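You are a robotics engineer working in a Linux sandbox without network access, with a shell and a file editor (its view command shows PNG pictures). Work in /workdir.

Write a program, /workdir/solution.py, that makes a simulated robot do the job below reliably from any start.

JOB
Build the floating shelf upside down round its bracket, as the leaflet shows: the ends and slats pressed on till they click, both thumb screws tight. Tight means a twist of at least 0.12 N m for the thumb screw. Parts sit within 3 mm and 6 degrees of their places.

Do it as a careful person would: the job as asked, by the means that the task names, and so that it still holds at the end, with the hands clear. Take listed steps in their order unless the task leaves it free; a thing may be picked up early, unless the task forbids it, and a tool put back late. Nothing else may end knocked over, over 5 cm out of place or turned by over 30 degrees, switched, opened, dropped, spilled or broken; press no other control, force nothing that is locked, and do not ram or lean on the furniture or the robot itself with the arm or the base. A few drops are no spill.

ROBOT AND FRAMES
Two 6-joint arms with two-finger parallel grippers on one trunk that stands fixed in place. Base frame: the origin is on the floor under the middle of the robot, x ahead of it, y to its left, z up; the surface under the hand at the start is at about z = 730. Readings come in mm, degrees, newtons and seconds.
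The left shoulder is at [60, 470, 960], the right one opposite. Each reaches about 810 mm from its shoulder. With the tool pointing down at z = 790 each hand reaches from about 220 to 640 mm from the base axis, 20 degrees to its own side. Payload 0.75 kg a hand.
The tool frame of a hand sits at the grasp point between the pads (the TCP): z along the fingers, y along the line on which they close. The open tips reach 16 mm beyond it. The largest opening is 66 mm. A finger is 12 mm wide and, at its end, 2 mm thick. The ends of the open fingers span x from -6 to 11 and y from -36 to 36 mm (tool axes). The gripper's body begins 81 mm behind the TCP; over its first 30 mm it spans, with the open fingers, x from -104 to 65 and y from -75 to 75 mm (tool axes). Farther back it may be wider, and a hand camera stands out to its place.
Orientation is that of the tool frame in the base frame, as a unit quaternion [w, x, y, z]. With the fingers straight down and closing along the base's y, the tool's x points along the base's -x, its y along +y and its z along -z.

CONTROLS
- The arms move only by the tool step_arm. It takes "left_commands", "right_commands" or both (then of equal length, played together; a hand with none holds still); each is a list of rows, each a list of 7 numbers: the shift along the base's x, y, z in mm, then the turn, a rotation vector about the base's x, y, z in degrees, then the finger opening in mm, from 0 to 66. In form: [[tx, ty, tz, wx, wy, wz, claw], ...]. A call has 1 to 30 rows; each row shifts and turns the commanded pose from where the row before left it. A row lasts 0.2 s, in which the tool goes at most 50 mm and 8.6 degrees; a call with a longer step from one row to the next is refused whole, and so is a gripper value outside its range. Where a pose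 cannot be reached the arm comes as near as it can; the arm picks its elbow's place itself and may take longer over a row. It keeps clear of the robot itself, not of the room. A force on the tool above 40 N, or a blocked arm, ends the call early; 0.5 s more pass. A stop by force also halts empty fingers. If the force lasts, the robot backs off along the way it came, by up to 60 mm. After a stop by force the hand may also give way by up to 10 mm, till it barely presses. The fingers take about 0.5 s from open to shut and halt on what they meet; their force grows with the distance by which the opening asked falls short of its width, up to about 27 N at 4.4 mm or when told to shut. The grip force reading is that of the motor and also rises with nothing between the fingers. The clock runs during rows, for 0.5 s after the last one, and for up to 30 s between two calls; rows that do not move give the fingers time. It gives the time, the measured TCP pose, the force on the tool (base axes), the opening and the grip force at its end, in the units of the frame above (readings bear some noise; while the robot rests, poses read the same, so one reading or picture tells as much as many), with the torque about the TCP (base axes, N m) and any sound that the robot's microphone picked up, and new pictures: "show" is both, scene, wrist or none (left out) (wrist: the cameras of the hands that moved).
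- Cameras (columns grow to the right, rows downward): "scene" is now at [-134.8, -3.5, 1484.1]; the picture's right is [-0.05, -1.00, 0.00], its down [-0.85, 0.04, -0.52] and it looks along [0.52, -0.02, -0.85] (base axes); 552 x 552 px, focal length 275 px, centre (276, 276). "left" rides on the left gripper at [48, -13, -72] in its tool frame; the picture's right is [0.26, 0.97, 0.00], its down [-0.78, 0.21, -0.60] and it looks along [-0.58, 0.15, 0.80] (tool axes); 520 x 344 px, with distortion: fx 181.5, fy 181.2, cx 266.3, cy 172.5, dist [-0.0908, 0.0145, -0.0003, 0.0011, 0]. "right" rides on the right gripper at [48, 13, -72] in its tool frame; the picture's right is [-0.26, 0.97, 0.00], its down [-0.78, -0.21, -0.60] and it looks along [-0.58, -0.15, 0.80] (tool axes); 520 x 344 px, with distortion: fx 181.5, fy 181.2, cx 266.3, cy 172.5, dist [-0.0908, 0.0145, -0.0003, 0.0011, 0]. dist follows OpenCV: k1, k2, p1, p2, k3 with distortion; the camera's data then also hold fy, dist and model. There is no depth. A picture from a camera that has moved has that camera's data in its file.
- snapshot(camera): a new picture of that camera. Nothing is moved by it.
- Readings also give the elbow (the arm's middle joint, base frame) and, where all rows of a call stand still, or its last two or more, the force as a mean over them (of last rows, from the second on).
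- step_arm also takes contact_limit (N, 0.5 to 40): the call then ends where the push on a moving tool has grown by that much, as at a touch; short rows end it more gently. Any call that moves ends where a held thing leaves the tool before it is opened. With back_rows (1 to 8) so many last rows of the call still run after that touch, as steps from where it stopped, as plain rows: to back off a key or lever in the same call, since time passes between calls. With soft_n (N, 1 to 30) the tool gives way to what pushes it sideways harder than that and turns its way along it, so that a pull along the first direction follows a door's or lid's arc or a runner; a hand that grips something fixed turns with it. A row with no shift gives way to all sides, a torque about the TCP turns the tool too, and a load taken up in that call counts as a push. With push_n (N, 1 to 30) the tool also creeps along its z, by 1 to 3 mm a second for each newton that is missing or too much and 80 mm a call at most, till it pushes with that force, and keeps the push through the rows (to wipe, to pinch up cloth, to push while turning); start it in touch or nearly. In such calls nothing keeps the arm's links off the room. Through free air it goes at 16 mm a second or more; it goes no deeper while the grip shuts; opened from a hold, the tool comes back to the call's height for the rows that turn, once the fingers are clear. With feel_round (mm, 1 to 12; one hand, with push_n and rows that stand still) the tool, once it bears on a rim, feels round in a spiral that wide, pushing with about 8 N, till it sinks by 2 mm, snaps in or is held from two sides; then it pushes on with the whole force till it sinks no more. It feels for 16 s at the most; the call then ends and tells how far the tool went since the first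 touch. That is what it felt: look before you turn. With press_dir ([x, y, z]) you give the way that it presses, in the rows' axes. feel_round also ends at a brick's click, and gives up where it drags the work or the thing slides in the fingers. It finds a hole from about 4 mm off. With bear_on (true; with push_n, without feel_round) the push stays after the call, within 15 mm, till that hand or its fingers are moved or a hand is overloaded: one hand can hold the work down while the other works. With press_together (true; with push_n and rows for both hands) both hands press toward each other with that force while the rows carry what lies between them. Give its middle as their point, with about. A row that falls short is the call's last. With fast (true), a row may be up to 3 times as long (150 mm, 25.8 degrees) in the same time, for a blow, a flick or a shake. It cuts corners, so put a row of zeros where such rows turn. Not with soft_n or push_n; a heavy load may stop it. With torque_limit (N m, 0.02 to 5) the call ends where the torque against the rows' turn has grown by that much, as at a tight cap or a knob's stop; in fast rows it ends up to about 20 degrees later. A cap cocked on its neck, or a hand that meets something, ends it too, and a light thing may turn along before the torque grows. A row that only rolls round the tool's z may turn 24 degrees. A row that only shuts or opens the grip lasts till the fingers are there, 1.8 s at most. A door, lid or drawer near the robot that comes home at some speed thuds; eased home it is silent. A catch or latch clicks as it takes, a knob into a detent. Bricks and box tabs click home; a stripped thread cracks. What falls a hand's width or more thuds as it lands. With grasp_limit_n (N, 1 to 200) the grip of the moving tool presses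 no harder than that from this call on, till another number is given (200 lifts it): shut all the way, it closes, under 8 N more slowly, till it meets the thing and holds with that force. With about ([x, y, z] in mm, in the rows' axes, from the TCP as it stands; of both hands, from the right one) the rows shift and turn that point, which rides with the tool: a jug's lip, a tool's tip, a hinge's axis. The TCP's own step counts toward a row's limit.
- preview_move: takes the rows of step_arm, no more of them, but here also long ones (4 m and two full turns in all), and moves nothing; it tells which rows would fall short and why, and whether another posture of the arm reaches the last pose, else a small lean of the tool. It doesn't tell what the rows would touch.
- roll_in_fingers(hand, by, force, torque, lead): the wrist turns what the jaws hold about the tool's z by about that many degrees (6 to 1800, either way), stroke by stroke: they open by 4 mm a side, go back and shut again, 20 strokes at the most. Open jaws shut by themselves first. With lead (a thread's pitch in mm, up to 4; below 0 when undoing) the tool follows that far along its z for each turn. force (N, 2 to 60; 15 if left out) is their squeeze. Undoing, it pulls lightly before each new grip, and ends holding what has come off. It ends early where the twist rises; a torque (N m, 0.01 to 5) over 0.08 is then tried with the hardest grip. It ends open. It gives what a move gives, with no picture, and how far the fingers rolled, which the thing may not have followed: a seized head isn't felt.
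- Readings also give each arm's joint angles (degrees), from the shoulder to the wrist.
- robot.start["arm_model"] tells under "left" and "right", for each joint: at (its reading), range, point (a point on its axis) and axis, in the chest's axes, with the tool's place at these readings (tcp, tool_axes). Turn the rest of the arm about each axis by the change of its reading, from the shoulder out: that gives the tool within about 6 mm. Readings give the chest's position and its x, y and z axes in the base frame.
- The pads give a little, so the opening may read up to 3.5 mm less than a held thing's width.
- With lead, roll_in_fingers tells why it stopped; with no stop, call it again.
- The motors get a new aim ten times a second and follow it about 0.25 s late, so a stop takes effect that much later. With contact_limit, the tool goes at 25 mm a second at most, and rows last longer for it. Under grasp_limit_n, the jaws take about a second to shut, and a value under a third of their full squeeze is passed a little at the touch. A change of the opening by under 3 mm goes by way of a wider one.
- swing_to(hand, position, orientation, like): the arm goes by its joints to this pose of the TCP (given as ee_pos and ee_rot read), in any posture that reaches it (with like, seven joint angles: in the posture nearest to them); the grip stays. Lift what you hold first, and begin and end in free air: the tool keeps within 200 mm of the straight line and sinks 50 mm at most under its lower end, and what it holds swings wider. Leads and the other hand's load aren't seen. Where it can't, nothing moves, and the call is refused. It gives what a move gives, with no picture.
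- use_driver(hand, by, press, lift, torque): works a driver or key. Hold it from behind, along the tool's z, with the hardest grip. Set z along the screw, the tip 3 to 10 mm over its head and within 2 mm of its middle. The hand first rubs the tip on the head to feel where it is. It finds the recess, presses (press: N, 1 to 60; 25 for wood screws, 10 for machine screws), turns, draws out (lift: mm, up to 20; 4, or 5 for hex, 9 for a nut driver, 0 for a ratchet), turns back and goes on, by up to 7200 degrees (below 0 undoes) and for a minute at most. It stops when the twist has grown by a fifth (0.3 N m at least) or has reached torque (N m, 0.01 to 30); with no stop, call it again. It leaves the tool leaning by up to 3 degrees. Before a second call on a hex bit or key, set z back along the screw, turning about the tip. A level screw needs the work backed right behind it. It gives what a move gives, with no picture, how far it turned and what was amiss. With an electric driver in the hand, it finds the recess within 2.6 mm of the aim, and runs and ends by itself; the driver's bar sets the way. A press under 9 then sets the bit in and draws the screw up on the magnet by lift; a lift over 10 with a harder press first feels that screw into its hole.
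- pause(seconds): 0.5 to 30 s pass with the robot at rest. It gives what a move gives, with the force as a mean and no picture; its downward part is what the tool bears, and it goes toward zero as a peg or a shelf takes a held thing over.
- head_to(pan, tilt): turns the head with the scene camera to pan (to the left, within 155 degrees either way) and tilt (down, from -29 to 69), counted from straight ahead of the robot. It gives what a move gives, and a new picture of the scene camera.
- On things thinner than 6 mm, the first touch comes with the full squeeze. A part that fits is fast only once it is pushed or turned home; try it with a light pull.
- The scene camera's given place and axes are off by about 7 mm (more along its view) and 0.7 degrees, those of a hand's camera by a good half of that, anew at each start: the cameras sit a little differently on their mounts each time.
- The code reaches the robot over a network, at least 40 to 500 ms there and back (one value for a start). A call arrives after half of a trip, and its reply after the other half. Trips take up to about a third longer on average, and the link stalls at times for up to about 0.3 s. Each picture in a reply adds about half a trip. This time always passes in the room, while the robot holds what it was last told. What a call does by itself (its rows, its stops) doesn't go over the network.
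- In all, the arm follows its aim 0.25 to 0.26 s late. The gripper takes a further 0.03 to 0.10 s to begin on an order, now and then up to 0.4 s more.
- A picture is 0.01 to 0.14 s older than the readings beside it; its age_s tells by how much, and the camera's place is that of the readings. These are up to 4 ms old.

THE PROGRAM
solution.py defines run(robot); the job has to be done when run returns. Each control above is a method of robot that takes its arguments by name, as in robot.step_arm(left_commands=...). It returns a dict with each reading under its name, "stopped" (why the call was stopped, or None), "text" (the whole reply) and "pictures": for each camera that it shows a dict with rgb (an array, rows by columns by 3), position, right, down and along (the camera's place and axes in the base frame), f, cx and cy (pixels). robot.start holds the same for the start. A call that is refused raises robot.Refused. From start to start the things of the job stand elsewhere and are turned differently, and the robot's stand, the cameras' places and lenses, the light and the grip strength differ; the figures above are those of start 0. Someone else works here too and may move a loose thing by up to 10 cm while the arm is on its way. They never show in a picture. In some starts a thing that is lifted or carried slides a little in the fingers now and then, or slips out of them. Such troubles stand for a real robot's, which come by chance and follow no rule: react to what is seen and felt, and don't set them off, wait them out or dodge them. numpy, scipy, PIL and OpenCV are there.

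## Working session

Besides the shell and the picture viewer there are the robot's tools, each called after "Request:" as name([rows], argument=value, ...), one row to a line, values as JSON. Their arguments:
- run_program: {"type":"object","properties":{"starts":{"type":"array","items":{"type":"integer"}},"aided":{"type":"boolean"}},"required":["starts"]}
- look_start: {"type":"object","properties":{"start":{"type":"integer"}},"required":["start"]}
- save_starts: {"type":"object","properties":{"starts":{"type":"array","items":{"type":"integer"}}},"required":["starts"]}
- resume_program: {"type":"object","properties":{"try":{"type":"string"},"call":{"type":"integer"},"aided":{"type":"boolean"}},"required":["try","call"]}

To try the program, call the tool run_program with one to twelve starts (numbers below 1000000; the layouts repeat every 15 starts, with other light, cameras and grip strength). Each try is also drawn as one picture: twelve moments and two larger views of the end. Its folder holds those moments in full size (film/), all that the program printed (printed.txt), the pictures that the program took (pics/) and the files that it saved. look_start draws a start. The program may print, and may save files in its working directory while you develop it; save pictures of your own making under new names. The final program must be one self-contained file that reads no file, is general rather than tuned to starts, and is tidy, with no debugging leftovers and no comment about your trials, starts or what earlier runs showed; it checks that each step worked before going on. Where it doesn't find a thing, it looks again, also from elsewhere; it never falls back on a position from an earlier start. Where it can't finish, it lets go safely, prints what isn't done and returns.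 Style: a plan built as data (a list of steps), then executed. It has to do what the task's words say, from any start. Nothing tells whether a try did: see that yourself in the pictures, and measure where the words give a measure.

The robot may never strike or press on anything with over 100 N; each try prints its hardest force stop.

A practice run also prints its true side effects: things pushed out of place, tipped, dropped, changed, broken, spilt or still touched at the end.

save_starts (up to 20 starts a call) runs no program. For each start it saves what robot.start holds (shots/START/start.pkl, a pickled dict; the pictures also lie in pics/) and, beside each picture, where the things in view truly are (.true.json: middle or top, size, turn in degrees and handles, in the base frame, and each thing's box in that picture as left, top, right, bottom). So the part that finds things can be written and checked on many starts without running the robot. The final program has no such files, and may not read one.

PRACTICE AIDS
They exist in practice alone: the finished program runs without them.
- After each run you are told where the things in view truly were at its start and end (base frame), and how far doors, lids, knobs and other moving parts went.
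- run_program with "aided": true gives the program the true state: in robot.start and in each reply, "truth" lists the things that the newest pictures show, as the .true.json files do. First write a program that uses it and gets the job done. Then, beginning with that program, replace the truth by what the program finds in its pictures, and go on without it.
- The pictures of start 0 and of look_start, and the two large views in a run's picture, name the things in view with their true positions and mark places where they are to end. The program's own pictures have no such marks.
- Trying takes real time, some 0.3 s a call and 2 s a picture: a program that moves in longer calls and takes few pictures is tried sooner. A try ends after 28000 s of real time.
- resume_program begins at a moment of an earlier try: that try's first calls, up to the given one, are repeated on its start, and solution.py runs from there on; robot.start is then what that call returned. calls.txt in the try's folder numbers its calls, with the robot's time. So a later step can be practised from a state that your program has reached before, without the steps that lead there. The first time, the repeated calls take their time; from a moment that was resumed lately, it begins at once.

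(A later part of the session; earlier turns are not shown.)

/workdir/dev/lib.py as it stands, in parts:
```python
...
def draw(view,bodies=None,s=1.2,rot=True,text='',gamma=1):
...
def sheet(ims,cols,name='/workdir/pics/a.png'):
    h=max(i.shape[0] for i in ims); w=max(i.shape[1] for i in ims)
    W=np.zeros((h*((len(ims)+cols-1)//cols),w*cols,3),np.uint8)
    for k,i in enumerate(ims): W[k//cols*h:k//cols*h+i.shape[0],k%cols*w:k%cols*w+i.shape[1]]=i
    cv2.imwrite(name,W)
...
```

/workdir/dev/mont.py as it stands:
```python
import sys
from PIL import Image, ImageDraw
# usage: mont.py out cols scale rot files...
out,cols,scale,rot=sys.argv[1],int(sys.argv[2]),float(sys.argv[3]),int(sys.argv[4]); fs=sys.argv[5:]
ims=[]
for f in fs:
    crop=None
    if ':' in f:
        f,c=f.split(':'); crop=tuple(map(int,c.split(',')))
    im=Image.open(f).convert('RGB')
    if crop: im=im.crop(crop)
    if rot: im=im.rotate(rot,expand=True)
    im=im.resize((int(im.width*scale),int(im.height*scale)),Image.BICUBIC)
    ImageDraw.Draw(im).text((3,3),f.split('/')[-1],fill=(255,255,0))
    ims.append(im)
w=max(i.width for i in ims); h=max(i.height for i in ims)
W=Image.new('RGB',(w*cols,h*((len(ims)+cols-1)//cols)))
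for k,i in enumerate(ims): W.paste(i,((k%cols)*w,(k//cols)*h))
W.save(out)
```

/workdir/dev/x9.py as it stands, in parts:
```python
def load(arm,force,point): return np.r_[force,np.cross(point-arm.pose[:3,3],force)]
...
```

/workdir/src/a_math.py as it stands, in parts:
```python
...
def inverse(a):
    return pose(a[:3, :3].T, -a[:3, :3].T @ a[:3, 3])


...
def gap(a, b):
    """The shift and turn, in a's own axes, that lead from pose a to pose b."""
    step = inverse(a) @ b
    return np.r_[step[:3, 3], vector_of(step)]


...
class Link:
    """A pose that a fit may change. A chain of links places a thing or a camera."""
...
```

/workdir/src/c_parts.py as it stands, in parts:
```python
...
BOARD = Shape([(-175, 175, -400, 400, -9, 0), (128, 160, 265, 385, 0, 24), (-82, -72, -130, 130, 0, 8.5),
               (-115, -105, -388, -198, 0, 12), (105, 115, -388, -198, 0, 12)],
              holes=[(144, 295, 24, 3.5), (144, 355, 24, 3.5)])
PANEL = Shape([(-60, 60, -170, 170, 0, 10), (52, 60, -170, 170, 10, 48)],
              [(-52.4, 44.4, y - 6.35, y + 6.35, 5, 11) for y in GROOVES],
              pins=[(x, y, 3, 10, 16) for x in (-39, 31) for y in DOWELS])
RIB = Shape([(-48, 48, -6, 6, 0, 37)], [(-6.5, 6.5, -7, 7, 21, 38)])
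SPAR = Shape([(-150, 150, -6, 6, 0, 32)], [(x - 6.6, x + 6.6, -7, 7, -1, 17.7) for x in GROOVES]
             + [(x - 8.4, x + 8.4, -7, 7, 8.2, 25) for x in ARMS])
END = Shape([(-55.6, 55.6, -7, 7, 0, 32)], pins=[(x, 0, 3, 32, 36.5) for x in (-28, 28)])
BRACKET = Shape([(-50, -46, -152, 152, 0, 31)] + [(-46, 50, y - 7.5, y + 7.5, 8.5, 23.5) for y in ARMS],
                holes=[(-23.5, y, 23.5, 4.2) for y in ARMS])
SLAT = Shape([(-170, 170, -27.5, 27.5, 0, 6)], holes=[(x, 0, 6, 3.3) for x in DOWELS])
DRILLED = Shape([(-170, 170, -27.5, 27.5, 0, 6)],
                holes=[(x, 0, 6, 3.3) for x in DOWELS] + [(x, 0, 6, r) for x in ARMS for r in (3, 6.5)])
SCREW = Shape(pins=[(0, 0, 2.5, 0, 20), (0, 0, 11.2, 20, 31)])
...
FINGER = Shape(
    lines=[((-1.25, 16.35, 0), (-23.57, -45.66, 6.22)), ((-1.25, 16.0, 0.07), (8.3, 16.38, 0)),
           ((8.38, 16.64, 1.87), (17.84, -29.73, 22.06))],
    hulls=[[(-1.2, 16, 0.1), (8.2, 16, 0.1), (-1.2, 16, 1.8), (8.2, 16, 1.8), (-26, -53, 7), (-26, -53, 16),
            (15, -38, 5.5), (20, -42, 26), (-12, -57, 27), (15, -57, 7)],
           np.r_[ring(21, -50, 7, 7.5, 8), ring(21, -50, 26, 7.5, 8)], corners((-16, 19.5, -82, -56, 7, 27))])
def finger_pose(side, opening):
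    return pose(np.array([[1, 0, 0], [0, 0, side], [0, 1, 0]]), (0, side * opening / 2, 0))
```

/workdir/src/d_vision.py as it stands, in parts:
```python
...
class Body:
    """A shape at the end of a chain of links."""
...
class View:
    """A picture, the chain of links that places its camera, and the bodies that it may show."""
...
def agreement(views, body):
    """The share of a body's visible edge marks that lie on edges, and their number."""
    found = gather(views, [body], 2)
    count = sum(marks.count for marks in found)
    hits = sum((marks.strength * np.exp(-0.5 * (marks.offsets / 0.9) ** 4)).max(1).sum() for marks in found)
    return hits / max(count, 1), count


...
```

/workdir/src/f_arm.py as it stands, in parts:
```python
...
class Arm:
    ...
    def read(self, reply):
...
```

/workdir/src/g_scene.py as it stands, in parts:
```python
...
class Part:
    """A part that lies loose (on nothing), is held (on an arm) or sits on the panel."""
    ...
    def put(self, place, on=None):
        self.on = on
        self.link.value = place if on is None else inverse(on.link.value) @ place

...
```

Request:
run_program(starts=[1,0,31,30], aided=true)

```text
start 1: the program ran to its end; ended at 214 s after 154 calls; force stops 0; side effects: fs rib0 is still touched; picture: runs/016_start1/film.png
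truly, at the start (base frame, mm): notched rib middle [415.0, 118.0, 757.0], turned 180.0 degrees; notched rib middle [324.0, 368.0, 757.0], turned -90.0 degrees; notched rib middle [305.0, 402.0, 757.0], turned -91.0 degrees; long spar middle [425.0, 265.0, 755.0], turned 0.0 degrees; wall bracket middle [323.0, 50.0, 754.0], turned -90.0 degrees; shelf end piece middle [318.0, 329.0, 758.0], turned -90.0 degrees; shelf end piece middle [465.0, 395.0, 758.0], turned -88.0 degrees; plain slat middle [425.0, -288.0, 754.0], turned 0.0 degrees; drilled slat middle [425.0, -198.0, 754.0], turned 0.0 degrees; thumb screw middle [414.0, 232.0, 754.0], turned 92.0 degrees; thumb screw middle [513.0, 439.0, 754.0], turned -55.0 degrees; floating shelf parts board middle [425.0, 50.0, 746.0], turned -90.0 degrees; shelf top panel middle [524.0, 50.0, 763.0], turned -90.0 degrees; floating shelf leaflet middle [752.0, 94.0, 863.0], turned -96.0 degrees
truly, at the end (base frame, mm): notched rib middle [525.0, 110.0, 788.0], turned -90.0 degrees; notched rib middle [324.0, 368.0, 757.0], turned -90.0 degrees; notched rib middle [305.0, 402.0, 757.0], turned -91.0 degrees; long spar middle [425.0, 265.0, 755.0], turned 0.0 degrees; wall bracket middle [323.0, 50.0, 754.0], turned -90.0 degrees; shelf end piece middle [318.0, 329.0, 758.0], turned -90.0 degrees; shelf end piece middle [465.0, 395.0, 758.0], turned -88.0 degrees; plain slat middle [425.0, -288.0, 754.0], turned 0.0 degrees; drilled slat middle [425.0, -198.0, 754.0], turned 0.0 degrees; thumb screw middle [414.0, 232.0, 754.0], turned 92.0 degrees; thumb screw middle [513.0, 439.0, 754.0], turned -55.0 degrees; shelf top panel middle [524.0, 53.0, 763.0], turned -90.0 degrees; floating shelf parts board middle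 [425.0, 50.0, 746.0], turned -90.0 degrees; floating shelf leaflet middle [752.0, 94.0, 863.0], turned -96.0 degrees; finial collar middle [520.0, -525.0, 735.0], turned -90.0 degrees; round foot middle [520.0, -445.0, 739.0], turned -90.0 degrees

start 0: the program ran to its end; ended at 236 s after 155 calls; force stops 0; side effects: fs rib2 is still touched; picture: runs/016_start0/film.png
truly, at the start (base frame, mm): notched rib middle [412.0, 195.0, 757.0], turned -92.0 degrees; notched rib middle [304.0, 247.0, 757.0], turned -4.0 degrees; notched rib middle [352.0, 295.0, 757.0], turned -175.0 degrees; long spar middle [425.0, 165.0, 755.0], turned 0.0 degrees; wall bracket middle [323.0, -50.0, 754.0], turned -90.0 degrees; shelf end piece middle [459.0, 255.0, 758.0], turned 96.0 degrees; shelf end piece middle [465.0, 295.0, 758.0], turned -88.0 degrees; plain slat middle [425.0, -388.0, 754.0], turned 0.0 degrees; drilled slat middle [425.0, -298.0, 754.0], turned 0.0 degrees; thumb screw middle [436.0, 348.0, 754.0], turned -176.0 degrees; thumb screw middle [418.0, -34.0, 754.0], turned -84.0 degrees; floating shelf parts board middle [425.0, -50.0, 746.0], turned -90.0 degrees; shelf top panel middle [524.0, -50.0, 763.0], turned -90.0 degrees
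truly, at the end (base frame, mm): notched rib middle [412.0, 195.0, 757.0], turned -92.0 degrees; notched rib middle [304.0, 247.0, 757.0], turned -4.0 degrees; notched rib middle [522.0, 17.0, 783.0], turned 88.0 degrees; long spar middle [425.0, 165.0, 755.0], turned 0.0 degrees; wall bracket middle [323.0, -50.0, 754.0], turned -90.0 degrees; shelf end piece middle [459.0, 255.0, 758.0], turned 96.0 degrees; shelf end piece middle [465.0, 295.0, 758.0], turned -88.0 degrees; plain slat middle [425.0, -388.0, 754.0], turned 0.0 degrees; drilled slat middle [425.0, -298.0, 754.0], turned 0.0 degrees; thumb screw middle [436.0, 348.0, 754.0], turned -176.0 degrees; thumb screw middle [418.0, -34.0, 754.0], turned -84.0 degrees; shelf top panel middle [522.0, -41.0, 763.0], turned -92.0 degrees; floating shelf parts board middle [425.0, -50.0, 746.0], turned -90.0 degrees; floating shelf leaflet middle [769.0, -36.0, 863.0], turned -101.0 degrees; round foot middle [520.0, -545.0, 739.0], turned -90.0 degrees; finial collar middle [520.0, -625.0, 735.0], turned -90.0 degrees

start 31: the program ran to its end; ended at 112 s after 66 calls; force stops 0; side effects: none; picture: runs/016_start31/film.png
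truly, at the start (base frame, mm): notched rib middle [415.0, 118.0, 757.0], turned 180.0 degrees; notched rib middle [324.0, 368.0, 757.0], turned -90.0 degrees; notched rib middle [305.0, 402.0, 757.0], turned -91.0 degrees; long spar middle [425.0, 265.0, 755.0], turned 0.0 degrees; wall bracket middle [323.0, 50.0, 754.0], turned -90.0 degrees; shelf end piece middle [318.0, 329.0, 758.0], turned -90.0 degrees; shelf end piece middle [465.0, 395.0, 758.0], turned -88.0 degrees; plain slat middle [425.0, -288.0, 754.0], turned 0.0 degrees; drilled slat middle [425.0, -198.0, 754.0], turned 0.0 degrees; thumb screw middle [414.0, 232.0, 754.0], turned 92.0 degrees; thumb screw middle [513.0, 439.0, 754.0], turned -55.0 degrees; floating shelf parts board middle [425.0, 50.0, 746.0], turned -90.0 degrees; shelf top panel middle [524.0, 50.0, 763.0], turned -90.0 degrees; floating shelf leaflet middle [752.0, 94.0, 863.0], turned -96.0 degrees
truly, at the end (base frame, mm): notched rib middle [415.0, 118.0, 757.0], turned 180.0 degrees; notched rib middle [324.0, 368.0, 757.0], turned -90.0 degrees; notched rib middle [305.0, 402.0, 757.0], turned -91.0 degrees; long spar middle [425.0, 265.0, 755.0], turned 0.0 degrees; wall bracket middle [323.0, 50.0, 754.0], turned -90.0 degrees; shelf end piece middle [318.0, 329.0, 758.0], turned -90.0 degrees; shelf end piece middle [520.0, 214.0, 768.0], turned -90.0 degrees; plain slat middle [425.0, -288.0, 754.0], turned 0.0 degrees; drilled slat middle [425.0, -198.0, 754.0], turned 0.0 degrees; thumb screw middle [414.0, 232.0, 754.0], turned 92.0 degrees; thumb screw middle [513.0, 439.0, 754.0], turned -55.0 degrees; shelf top panel middle [524.0, 51.0, 763.0], turned -90.0 degrees; floating shelf parts board middle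 [425.0, 50.0, 746.0], turned -90.0 degrees; floating shelf leaflet middle [752.0, 94.0, 863.0], turned -96.0 degrees; finial collar middle [520.0, -525.0, 735.0], turned -90.0 degrees; round foot middle [520.0, -445.0, 739.0], turned -90.0 degrees

start 30: the program ran to its end; ended at 102 s after 67 calls; force stops 0; side effects: none; picture: runs/016_start30/film.png
truly, at the start (base frame, mm): notched rib middle [412.0, 195.0, 757.0], turned -92.0 degrees; notched rib middle [304.0, 247.0, 757.0], turned -4.0 degrees; notched rib middle [352.0, 295.0, 757.0], turned -175.0 degrees; long spar middle [425.0, 165.0, 755.0], turned 0.0 degrees; wall bracket middle [323.0, -50.0, 754.0], turned -90.0 degrees; shelf end piece middle [459.0, 255.0, 758.0], turned 96.0 degrees; shelf end piece middle [465.0, 295.0, 758.0], turned -88.0 degrees; plain slat middle [425.0, -388.0, 754.0], turned 0.0 degrees; drilled slat middle [425.0, -298.0, 754.0], turned 0.0 degrees; thumb screw middle [436.0, 348.0, 754.0], turned -176.0 degrees; thumb screw middle [418.0, -34.0, 754.0], turned -84.0 degrees; floating shelf parts board middle [425.0, -50.0, 746.0], turned -90.0 degrees; shelf top panel middle [524.0, -50.0, 763.0], turned -90.0 degrees
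truly, at the end (base frame, mm): notched rib middle [412.0, 195.0, 757.0], turned -92.0 degrees; notched rib middle [304.0, 247.0, 757.0], turned -4.0 degrees; notched rib middle [352.0, 295.0, 757.0], turned -175.0 degrees; long spar middle [425.0, 165.0, 755.0], turned 0.0 degrees; wall bracket middle [323.0, -50.0, 754.0], turned -90.0 degrees; shelf end piece middle [521.0, 113.0, 768.0], turned 90.0 degrees; shelf end piece middle [465.0, 295.0, 758.0], turned -88.0 degrees; plain slat middle [425.0, -388.0, 754.0], turned 0.0 degrees; drilled slat middle [425.0, -298.0, 754.0], turned 0.0 degrees; thumb screw middle [436.0, 348.0, 754.0], turned -176.0 degrees; thumb screw middle [418.0, -34.0, 754.0], turned -84.0 degrees; shelf top panel middle [524.0, -50.0, 763.0], turned -90.0 degrees; floating shelf parts board middle [425.0, -50.0, 746.0], turned -90.0 degrees; floating shelf leaflet middle [769.0, -37.0, 863.0], turned -101.0 degrees; round foot middle [520.0, -545.0, 739.0], turned -90.0 degrees; finial collar middle [520.0, -625.0, 735.0], turned -90.0 degrees
```

```bash
cd /workdir; for s in 1 0; do echo == $s; grep -v look runs/016_start$s/dev.txt | sed 's/  */ /g' | tail -n +3 | head -30; grep -E "RESULT|start" runs/016_start$s/dev.txt| sed 's/  */ /g'; done; for s in 31 30; do echo == $s;  grep -v look runs/016_start$s/dev.txt | sed 's/  */ /g' | tail -n +3; done
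```

```text
== 1
[56 c32] rib 0.84 left [-24.18 0. 31.24 179.32 0. 15.69]
[70 c41] at grasp [-0.12 -0.15 1.32 -0.03 -0.05 -0.18] opening 27.00 free 7.50
[71 c42] gripped 11.00 29.50 [ 0.46 -0.87 1.31 0.29 0.13 -0.07]
[89 c52] start [-5.62 0.52 6.56 3.26 3.24 -0.02]
[90 c53] sweep [-5.46 0.7 2.21 3.36 3.35 0.12] [-9.9, 7.5, 10.4]
[93 c54] sweep [-1.91 0.36 1.51 3.22 3.36 0.2 ] [-6.9, 3.7, 14.3]
[94 c55] level [-0.57 0.76 1.7 2.27 2. 0.11] [-7.5, 4.7, 13.6]
[95 c56] level [0.42 1.06 2.05 1.32 1.09 0.12] [-9.3, 8.2, 16.5]
[97 c57] level [ 1.69 -0.26 -1.97 0.17 0.19 0. ] [-3.0, 0.6, 12.8]
[97 c58] seen [ 0.32 -0.6 -0.5 -0.07 -0.49 0.17]
[99 c59] home [ 0.78 -0.56 -0.81 0.23 -1.19 -0.04] [3.0, -6.6, 21.9]
[100 c61] RESULT [ 0.21 0.49 0.17 -0.65 0.45 0.18] [ 0.42 -0.93 -0.15 -0.86 -0.88 0.23]
[110 c70] start [-0.62 0.19 9.78 2.86 2.83 -0.22]
[112 c71] sweep [-3.91 0.9 4.6 3.29 3.51 0.29] [-5.7, 4.3, 1.3]
[114 c72] sweep [-1.81 -0.25 0.66 3.29 3.28 0.18] [-1.7, 0.8, 3.1]
[115 c73] level [-1.32 0.2 -2.85 2.24 2.14 0.12] [-5.6, 4.7, 4.5]
[117 c74] level [ 0.15 0.42 -2.74 1.29 1. 0.17] [-3.7, 0.7, 10.1]
[118 c75] level [ 1.74 0.4 -2.62 0.11 -0.02 0.18] [-0.7, -1.0, 9.3]
[118 c76] seen [ 0.27 -0.53 -1.38 0.39 0.51 0.33]
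[120 c77] home [ 1.01 -0.16 -1.61 0.12 0.38 0.11] [5.0, -5.7, 16.0]
[121 c79] RESULT [-0.32 0.35 0.18 0.15 0.01 0.22] [ 0.24 -0.28 -1.08 0.51 0.51 0.34]
[132 c89] start [-2.36 0.87 11.69 3.05 2.86 -0.19]
[133 c90] sweep [-3.96 -0.13 4.86 3.18 3.44 -0.18] [-7.7, 6.4, 2.1]
[135 c91] sweep [-1.38 0.7 0.17 3.06 3.09 -0.18] [-7.8, 5.1, 4.5]
[137 c92] level [-0.78 1.09 -2.3 2.22 2.06 -0.11] [0.9, -1.4, 11.0]
[138 c93] level [ 0.17 1.25 -2.26 1.18 1.15 -0.2 ] [-6.4, 4.2, 11.8]
[140 c94] level [ 1.09 0.93 -2.21 0.13 0.23 -0.17] [-11.4, 9.7, 11.1]
[140 c95] seen [ 0.12 -0.36 -1.45 0.46 0.88 0.2 ]
[142 c96] home [ 0.78 0.28 -1.21 0.15 0.87 0.3 ] [-8.0, 5.9, 17.2]
[143 c98] RESULT [-0.44 -0.1 -0.24 0.3 0.02 -0.12] [ 0.07 -0.35 -1.24 0.37 0.97 0.25]
[89 c52] start [-5.62 0.52 6.56 3.26 3.24 -0.02]
[100 c61] RESULT [ 0.21 0.49 0.17 -0.65 0.45 0.18] [ 0.42 -0.93 -0.15 -0.86 -0.88 0.23]
[110 c70] start [-0.62 0.19 9.78 2.86 2.83 -0.22]
[121 c79] RESULT [-0.32 0.35 0.18 0.15 0.01 0.22] [ 0.24 -0.28 -1.08 0.51 0.51 0.34]
[132 c89] start [-2.36 0.87 11.69 3.05 2.86 -0.19]
[143 c98] RESULT [-0.44 -0.1 -0.24 0.3 0.02 -0.12] [ 0.07 -0.35 -1.24 0.37 0.97 0.25]
[156 c107] start [-1.52 -0.49 10.94 2.88 2.84 -0.11]
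[167 c116] RESULT [-0.47 -0.15 0. -0.14 0.65 0.4 ] [ 0.1 -0.17 -1.07 0.27 0.77 0.4 ]
[178 c125] start [-2.84 0.79 10.97 3.06 3.06 -0.06]
[189 c134] RESULT [-1.63 -1.13 -0.09 -0.21 0.11 0.09] [ 0.08 -0.5 -1.44 0.48 0.93 0.28]
[200 c143] start [-3.81 -0.38 9.69 3.16 3.25 0.04]
[210 c152] RESULT [ 1.27 -0.67 -0.19 1.02 0.32 0.27] [ 0.75 -0.4 -3.53 1.12 -0.7 0.44]
== 0
[62 c32] rib 2.68 left [ 27.6 0. 28.18 -0. -145. -0. ]
[75 c40] at grasp [-0.09 0.22 -0.63 -0.26 0.08 0.1 ] opening 27.00 free 7.50
[76 c41] gripped 11.10 27.30 [-0.04 0.6 -0.95 -0.21 0.34 0.2 ]
[96 c53] start [-2.48 0.62 10.02 2.94 2.98 0.06]
[98 c54] sweep [-4.24 0.79 4.84 3.52 3.46 0.11] [-8.0, 11.7, 3.4]
[100 c55] sweep [-2.16 -1.12 0.23 3.47 3.46 -0.14] [0.1, -2.0, 2.1]
[102 c56] level [-1.94 -0.47 -5.84 2.35 2.11 -0.23] [6.4, -10.5, 7.3]
[103 c57] level [-1.14 -0.08 -5.56 1.35 0.8 0.04] [1.7, -5.8, 9.8]
[105 c58] level [ 0.08 0.25 -5.52 0.19 -0.26 0.01] [0.1, -4.4, 11.5]
[105 c59] seen [-0.45 1.5 -5.13 -0.15 1.37 0.15]
[107 c60] home [ 1.35 -0.73 -5.27 0.34 -1.99 -0.31] [-2.3, 2.5, 13.8]
[108 c62] RESULT [ 0.08 -0.08 0.32 0.05 -0.27 0.14] [-0.5 0.84 -4.69 -0.1 1.54 -0.01]
[120 c71] start [-2.88 0.01 12.07 2.79 3.01 0.08]
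[122 c72] sweep [-4.61 1.1 6.27 3.65 3.24 -0.04] [-7.3, 10.7, 3.3]
[124 c73] sweep [-3.16 -0.98 -0.72 3.22 3.23 -0.13] [-1.7, 0.7, 3.7]
[126 c74] level [-2.44 -0.59 -1.6 2.18 1.6 -0.05] [3.6, -8.4, 10.7]
[127 c75] level [-0.99 0.49 -2.28 1. 0.39 0.08] [5.0, -8.9, 7.8]
[129 c76] level [-1.8 0.7 -4.59 0.66 -0.24 -0.31] [-1.9, 2.0, 7.7]
[129 c77] seen [ 1.12 0.08 -3.96 -1.03 0.96 -0.13]
[131 c78] home [-0.4 0.27 -3.66 0.2 -1.63 -0.18] [1.5, -2.7, 14.1]
[132 c80] RESULT [ 0.78 0.57 -0.35 -0.63 -0.31 0.02] [ 0.92 0.21 -4.23 -0.84 1.42 -0.06]
[144 c89] start [-1.83 -0.5 10.8 3.04 2.92 -0.37]
[146 c90] sweep [-3.56 -0.61 5.22 3.2 3.54 -0.09] [1.3, -1.4, 2.7]
[148 c91] sweep [-1.79 -1.38 0.62 3.03 3.55 0.11] [0.8, -4.4, 4.1]
[150 c92] level [-3.08 -2.01 -7.79 2.3 2.49 -0.05] [4.5, -10.0, 7.6]
[151 c93] level [-2.05 -1.65 -7.47 0.72 0.95 -0.07] [1.3, -4.8, 10.6]
[153 c94] level [-1.56 -1.4 -7.13 -0.1 -0. 0.03] [0.3, -3.1, 10.1]
[153 c95] seen [ 0.49 1.24 -6.21 -0.37 1.69 -0.04]
[156 c96] home [-0.12 -2.22 -5.57 -0.4 -2.32 0.14] [4.0, -7.0, 14.8]
[157 c98] RESULT [-1.4 -0.13 -0.62 -0.37 -0.27 -0.13] [ 0.37 1.07 -5.89 -0.06 2.24 0.2 ]
[96 c53] start [-2.48 0.62 10.02 2.94 2.98 0.06]
[108 c62] RESULT [ 0.08 -0.08 0.32 0.05 -0.27 0.14] [-0.5 0.84 -4.69 -0.1 1.54 -0.01]
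[120 c71] start [-2.88 0.01 12.07 2.79 3.01 0.08]
[132 c80] RESULT [ 0.78 0.57 -0.35 -0.63 -0.31 0.02] [ 0.92 0.21 -4.23 -0.84 1.42 -0.06]
[144 c89] start [-1.83 -0.5 10.8 3.04 2.92 -0.37]
[157 c98] RESULT [-1.4 -0.13 -0.62 -0.37 -0.27 -0.13] [ 0.37 1.07 -5.89 -0.06 2.24 0.2 ]
[169 c107] start [-2.36 1.13 10.21 3.04 2.86 0.01]
[182 c116] RESULT [ 0.25 0.63 -0.06 0.68 -0.33 0.14] [ 1.53 0.26 -4.61 -0.05 1.38 0.02]
[194 c125] start [-4.34 0.43 7.91 3.48 3.19 -0.18]
[207 c134] RESULT [ 0.54 0.06 -0.37 -0.46 -0.23 0.09] [ 1.81 0.08 -5.06 -0.8 2.29 0.41]
[220 c144] start [-3.28 -0.53 10.93 3.06 2.89 0. ]
[232 c153] RESULT [-0.61 -0.13 -0.08 0.27 0.11 0.14] [ 2.29 0.04 -4.69 -0.29 1.35 0.11]
== 31
[63 c32] end 0.53 left [-18.5 0. 28. 0. 180. 0. ]
[77 c42] at grasp [-0.59 0.42 -1.28 0.06 -0.29 -0.29] opening 29.00 free 7.50
[78 c43] gripped 12.90 32.80 [-0.56 0. -1.18 -0.05 -0.29 -0.29]
[92 c52] start [-3.14 -2.37 9.14 0.99 2.15 -0.08]
[93 c53] sweep [-2.97 -0.84 1.76 1.12 2.36 -0.18] [-7.3, 2.5, 1.5]
[96 c54] >> step_arm None heard: snap
[96 c54] sweep [-1.8 -0.29 -1.35 1.23 2.35 -0.41] [-13.2, 6.8, 9.9]
[97 c55] level [-1.12 -0.14 -1.23 0.77 1.55 -0.39] [-7.7, 3.9, 15.7]
[99 c56] level [-0.88 -0.11 -1.11 0.53 0.98 -0.37] [-4.1, 2.4, 16.8]
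[100 c57] level [-0.5 0. -1.04 0.29 0.29 -0.35] [-2.2, 0.9, 18.0]
[100 c58] seen [ 0.18 -0.03 0.06 0.19 -0.39 -0.27]
[103 c59] home [ 0.28 0.21 0.06 0.11 -0.5 -0.51] [2.1, -1.5, 27.7]
[104 c61] RESULT [-0. 0. 0. -0. 0. 0.] [ 0.32 0.04 0.02 0.08 -0.44 -0.33]
[111 c66] final [ 0.26 1.42 -0.24 2.21 -1.07 -0.04]
== 30
[55 c32] end 0.87 left [ 27.18 0. 27.24 -0. -170. -0. ]
[70 c42] at grasp [-0.81 -0.55 0.73 -0.02 -0.27 -0.06] opening 29.00 free 6.49
[72 c43] gripped 12.90 25.00 [ 0.1 0.21 -0.62 -0.27 -0.06 -0.08]
[83 c53] start [-0.71 -0.74 11.12 0.59 1.74 -0.36]
[85 c54] sweep [-1.89 0.15 7.94 1.13 1.86 0.15] [-6.3, 5.9, 1.8]
[87 c55] sweep [-1.13 -0.01 6.43 1.11 1.86 0.38] [-2.9, 2.6, 2.3]
[89 c56] sweep [-1.13 -0.1 2.6 1.12 1.97 0.39] [-7.5, 7.3, 2.8]
[90 c57] >> step_arm None heard: snap
[90 c57] level [-1.04 -0.05 -1.63 0.79 1.62 0.28] [-0.7, 1.7, 5.4]
[92 c58] level [-0.57 0.16 -1.55 0.47 0.69 0.28] [-5.3, 4.9, 9.5]
[93 c59] level [ 0.45 0.25 -1.56 0.26 -0.01 0.16] [0.6, -1.4, 13.0]
[93 c60] seen [ 0.99 -0.46 -0.94 -0.09 -0.34 -0.02]
[95 c61] home [-1.3 -0.16 -2.6 0.11 -0.11 -0.01] [2.5, -3.6, 20.7]
[96 c63] RESULT [ 0. 0. -0. -0. -0. 0.] [ 1.11 -0.5 -1. -0.16 -0.44 -0.02]
[101 c67] final [ 0.45 -0.92 -0.95 -0.91 -0.78 -0.21]
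```

```bash
cd /workdir; grep -E "look" runs/016_start0/dev.txt | sed 's/  */ /g' | sed -n 11,24p; python dev/mont.py pics/a.png 2 1 0 runs/016_start0/v014.jpg runs/016_start0/v015.jpg runs/016_start0/v016.jpg runs/016_start0/v017.jpg
```

```text
[79 c43] look 11 l 1.3s [ 0.1 -0. 0.2 0.1 -0. -0. ] rib:0.69/153[-0.9 0.7 -0.4 -0.2 0.8 0.2]
[88 c48] look 12 l 1.7s [ 0.4 0.7 -0.3 -0. 0.2 0.1] rib:0.67/147[ 0.8 0.3 -1.9 -0.7 0.5 0. ] panel:0.82/449[-1.1 -0.4 0. 0. 0. -0.5]
[92 c50] look 13 l 0.2s [-0.6 0.2 0.3 0. 0.1 0. ] rib:0.68/146[-0.1 0. -0.3 -0.1 0.3 0. ]
[94 c52] look 14 l 0.3s [-0.4 -0.2 -0. 0.1 -0.1 0.1] rib:0.67/145[-0.1 0. -0.1 -0. 0.3 0.1]
[105 c59] look 15 l 0.3s [-0.3 0. 0.3 -0.2 0.1 -0.1] rib:0.64/120[-0. 0.1 0.4 -0.2 1.3 -0. ] panel:0.76/373[-0.3 1.5 0. 0. 0. -0. ]
[108 c62] look 16 l 0.4s [-0.1 -0.2 0.2 -0.1 0.1 -0. ] rib:0.65/121[-0. -0.1 0.3 0.1 -0.3 0.1] panel:0.76/372[-0. -0.3 0. 0. 0. -0.1]
[111 c64] look 17 l 0.3s [ 0.3 -0.1 -0.5 0.1 0.1 0.1] rib:0.64/143[-0.4 0. 0.3 0.2 0.5 0. ] panel:0.83/440[-0.3 0.8 0. 0. 0. -0.3]
[114 c66] look 18 l 0.2s [-0. 0.5 -0.6 -0. 0.1 0.1] rib:0.69/142[ 0. -0. -0.2 -0.1 0.1 -0. ] panel:0.80/450[-0.4 -0.7 0. 0. 0. -0.3]
[116 c68] look 19 l 0.2s [-0.3 0. 0.1 -0. -0. 0.1] rib:0.69/142[-0. -0. 0.1 -0. 0.1 -0. ]
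[118 c70] look 20 l 0.2s [-0.2 -0. -0.2 0.1 0. 0. ] rib:0.68/142[-0. 0. 0.1 0. 0. 0. ]
[129 c77] look 21 l 0.3s [ 0.2 0.4 -0. -0. 0.1 -0. ] rib:0.65/120[-0. 0.1 0.8 0.2 1. -0.2] panel:0.83/342[-0.6 0.6 0. 0. 0. -0.3]
[132 c80] look 22 l 0.2s [ 0. 0.2 0. 0. 0. -0. ] rib:0.65/119[ 0.1 0.1 -0.4 0. 0.1 0.2] panel:0.84/344[ 0. -0.2 0. 0. 0. 0.1]
[135 c82] look 23 l 0.3s [-0.1 -0.2 -0.1 -0.1 0. 0. ] rib:0.66/142[-0.4 -0. -0.2 -0. 1.2 0.2] panel:0.81/443[-0. 1.1 0. 0. 0. -0.2]
[138 c84] look 24 l 0.4s [-0.3 0.1 -0.4 0. 0.1 0.1] rib:0.68/142[ 0.1 0. -0.6 -0.1 0.7 0. ] panel:0.78/458[-0. -0.1 0. 0. 0. -0.1]
```

View /workdir/pics/a.png

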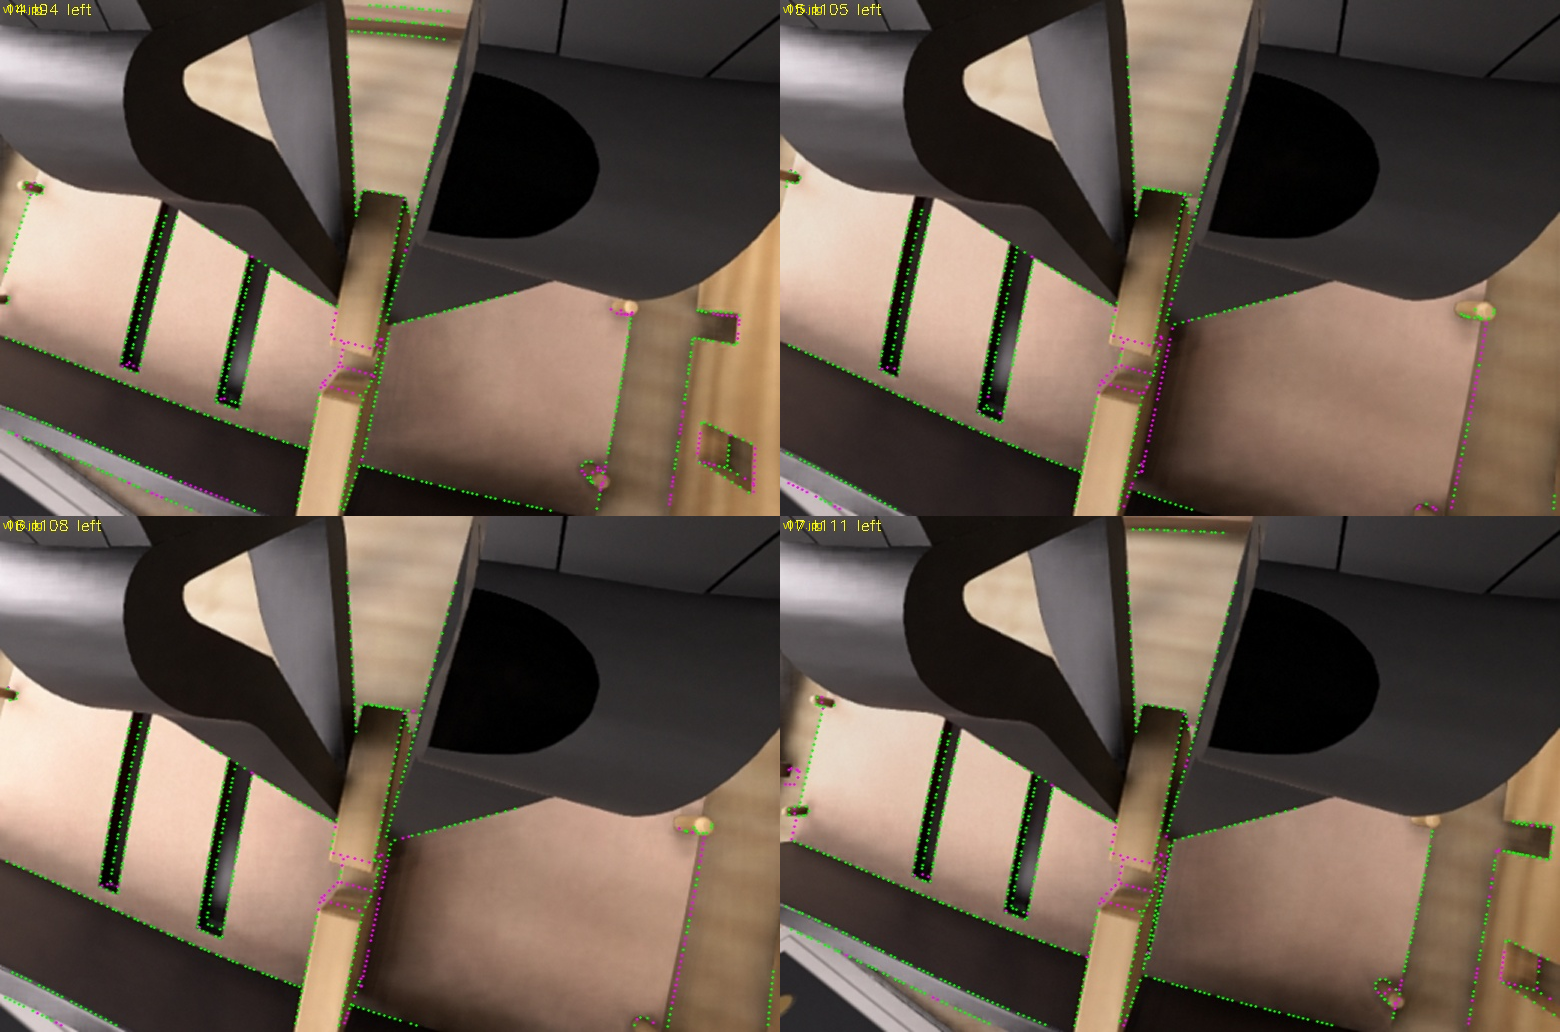

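```bash
cd /workdir; export OMP_NUM_THREADS=1 OPENBLAS_NUM_THREADS=1; cat >> dev/lib.py <<'EOF'
SHAPES=dict(rib=RIB,spar=SPAR,end=END,drilled=DRILLED,slat=SLAT,panel=PANEL,bracket=BRACKET,screw=SCREW)
def load_view(f):
    d=pickle.load(open(f,'rb')); tool=Link(d['tool']); parts=[]
    class A: link=tool
    for n,P,on in d['parts']:
        p=Part(n,SHAPES[n.split()[0]],P); parts.append(p)
        if on=='arm': p.put(P,A)
    fingers=[Body(FINGER,[tool,Link(finger_pose(s,d['width']))],1.0) for s in (-1,1)]
    v=View(dict(rgb=d['rgb'],f=d['focal'][0],fy=d['focal'][1],cx=d['centre'][0]+.5,cy=d['centre'][1]+.5,dist=d['dist']),[tool,Link(d['mount'])],[Body(BOARD,[Link(d['board'])])]+parts+fingers)
    v.tool=tool; v.parts=parts; v.held=next((p for p in parts if p.on),None); v.fingers=fingers; v.d=d
    return v
def zoom(v,box,s=4,bodies=None,text=''):
    im=draw(v,bodies,s=s,rot=False)[box[1]*s:box[3]*s,box[0]*s:box[2]*s]; im=np.ascontiguousarray(im[::-1,::-1]); cv2.putText(im,str(text),(4,14),0,.5,(0,255,255),1); return im
EOF
cat > dev/t.py <<'EOF'
exec(open('/workdir/dev/lib.py').read())
ims=[]
for n in (10,11,12,16):
    v=load_view('runs/016_start0/v%03d.pkl'%n); ims.append(zoom(v,(235,0,335,240),4,text=n))
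    if v.held: print(n,gap(np.eye(4),inverse(v.held.link.value)),agreement([v],v.held))
sheet(ims,4)
EOF
python dev/t.py
```

```text
11 [  28.67   -0.32   29.71   -0.54 -145.48   -0.59] (np.float64(0.6928071871872096), 153)
12 [  27.55   -1.01   31.81   -0.3  -146.     -1.56] (np.float64(0.6685190268773565), 147)
16 [  26.79   -1.24   32.25   -0.4  -147.62   -1.89] (np.float64(0.6515283477656315), 121)
```

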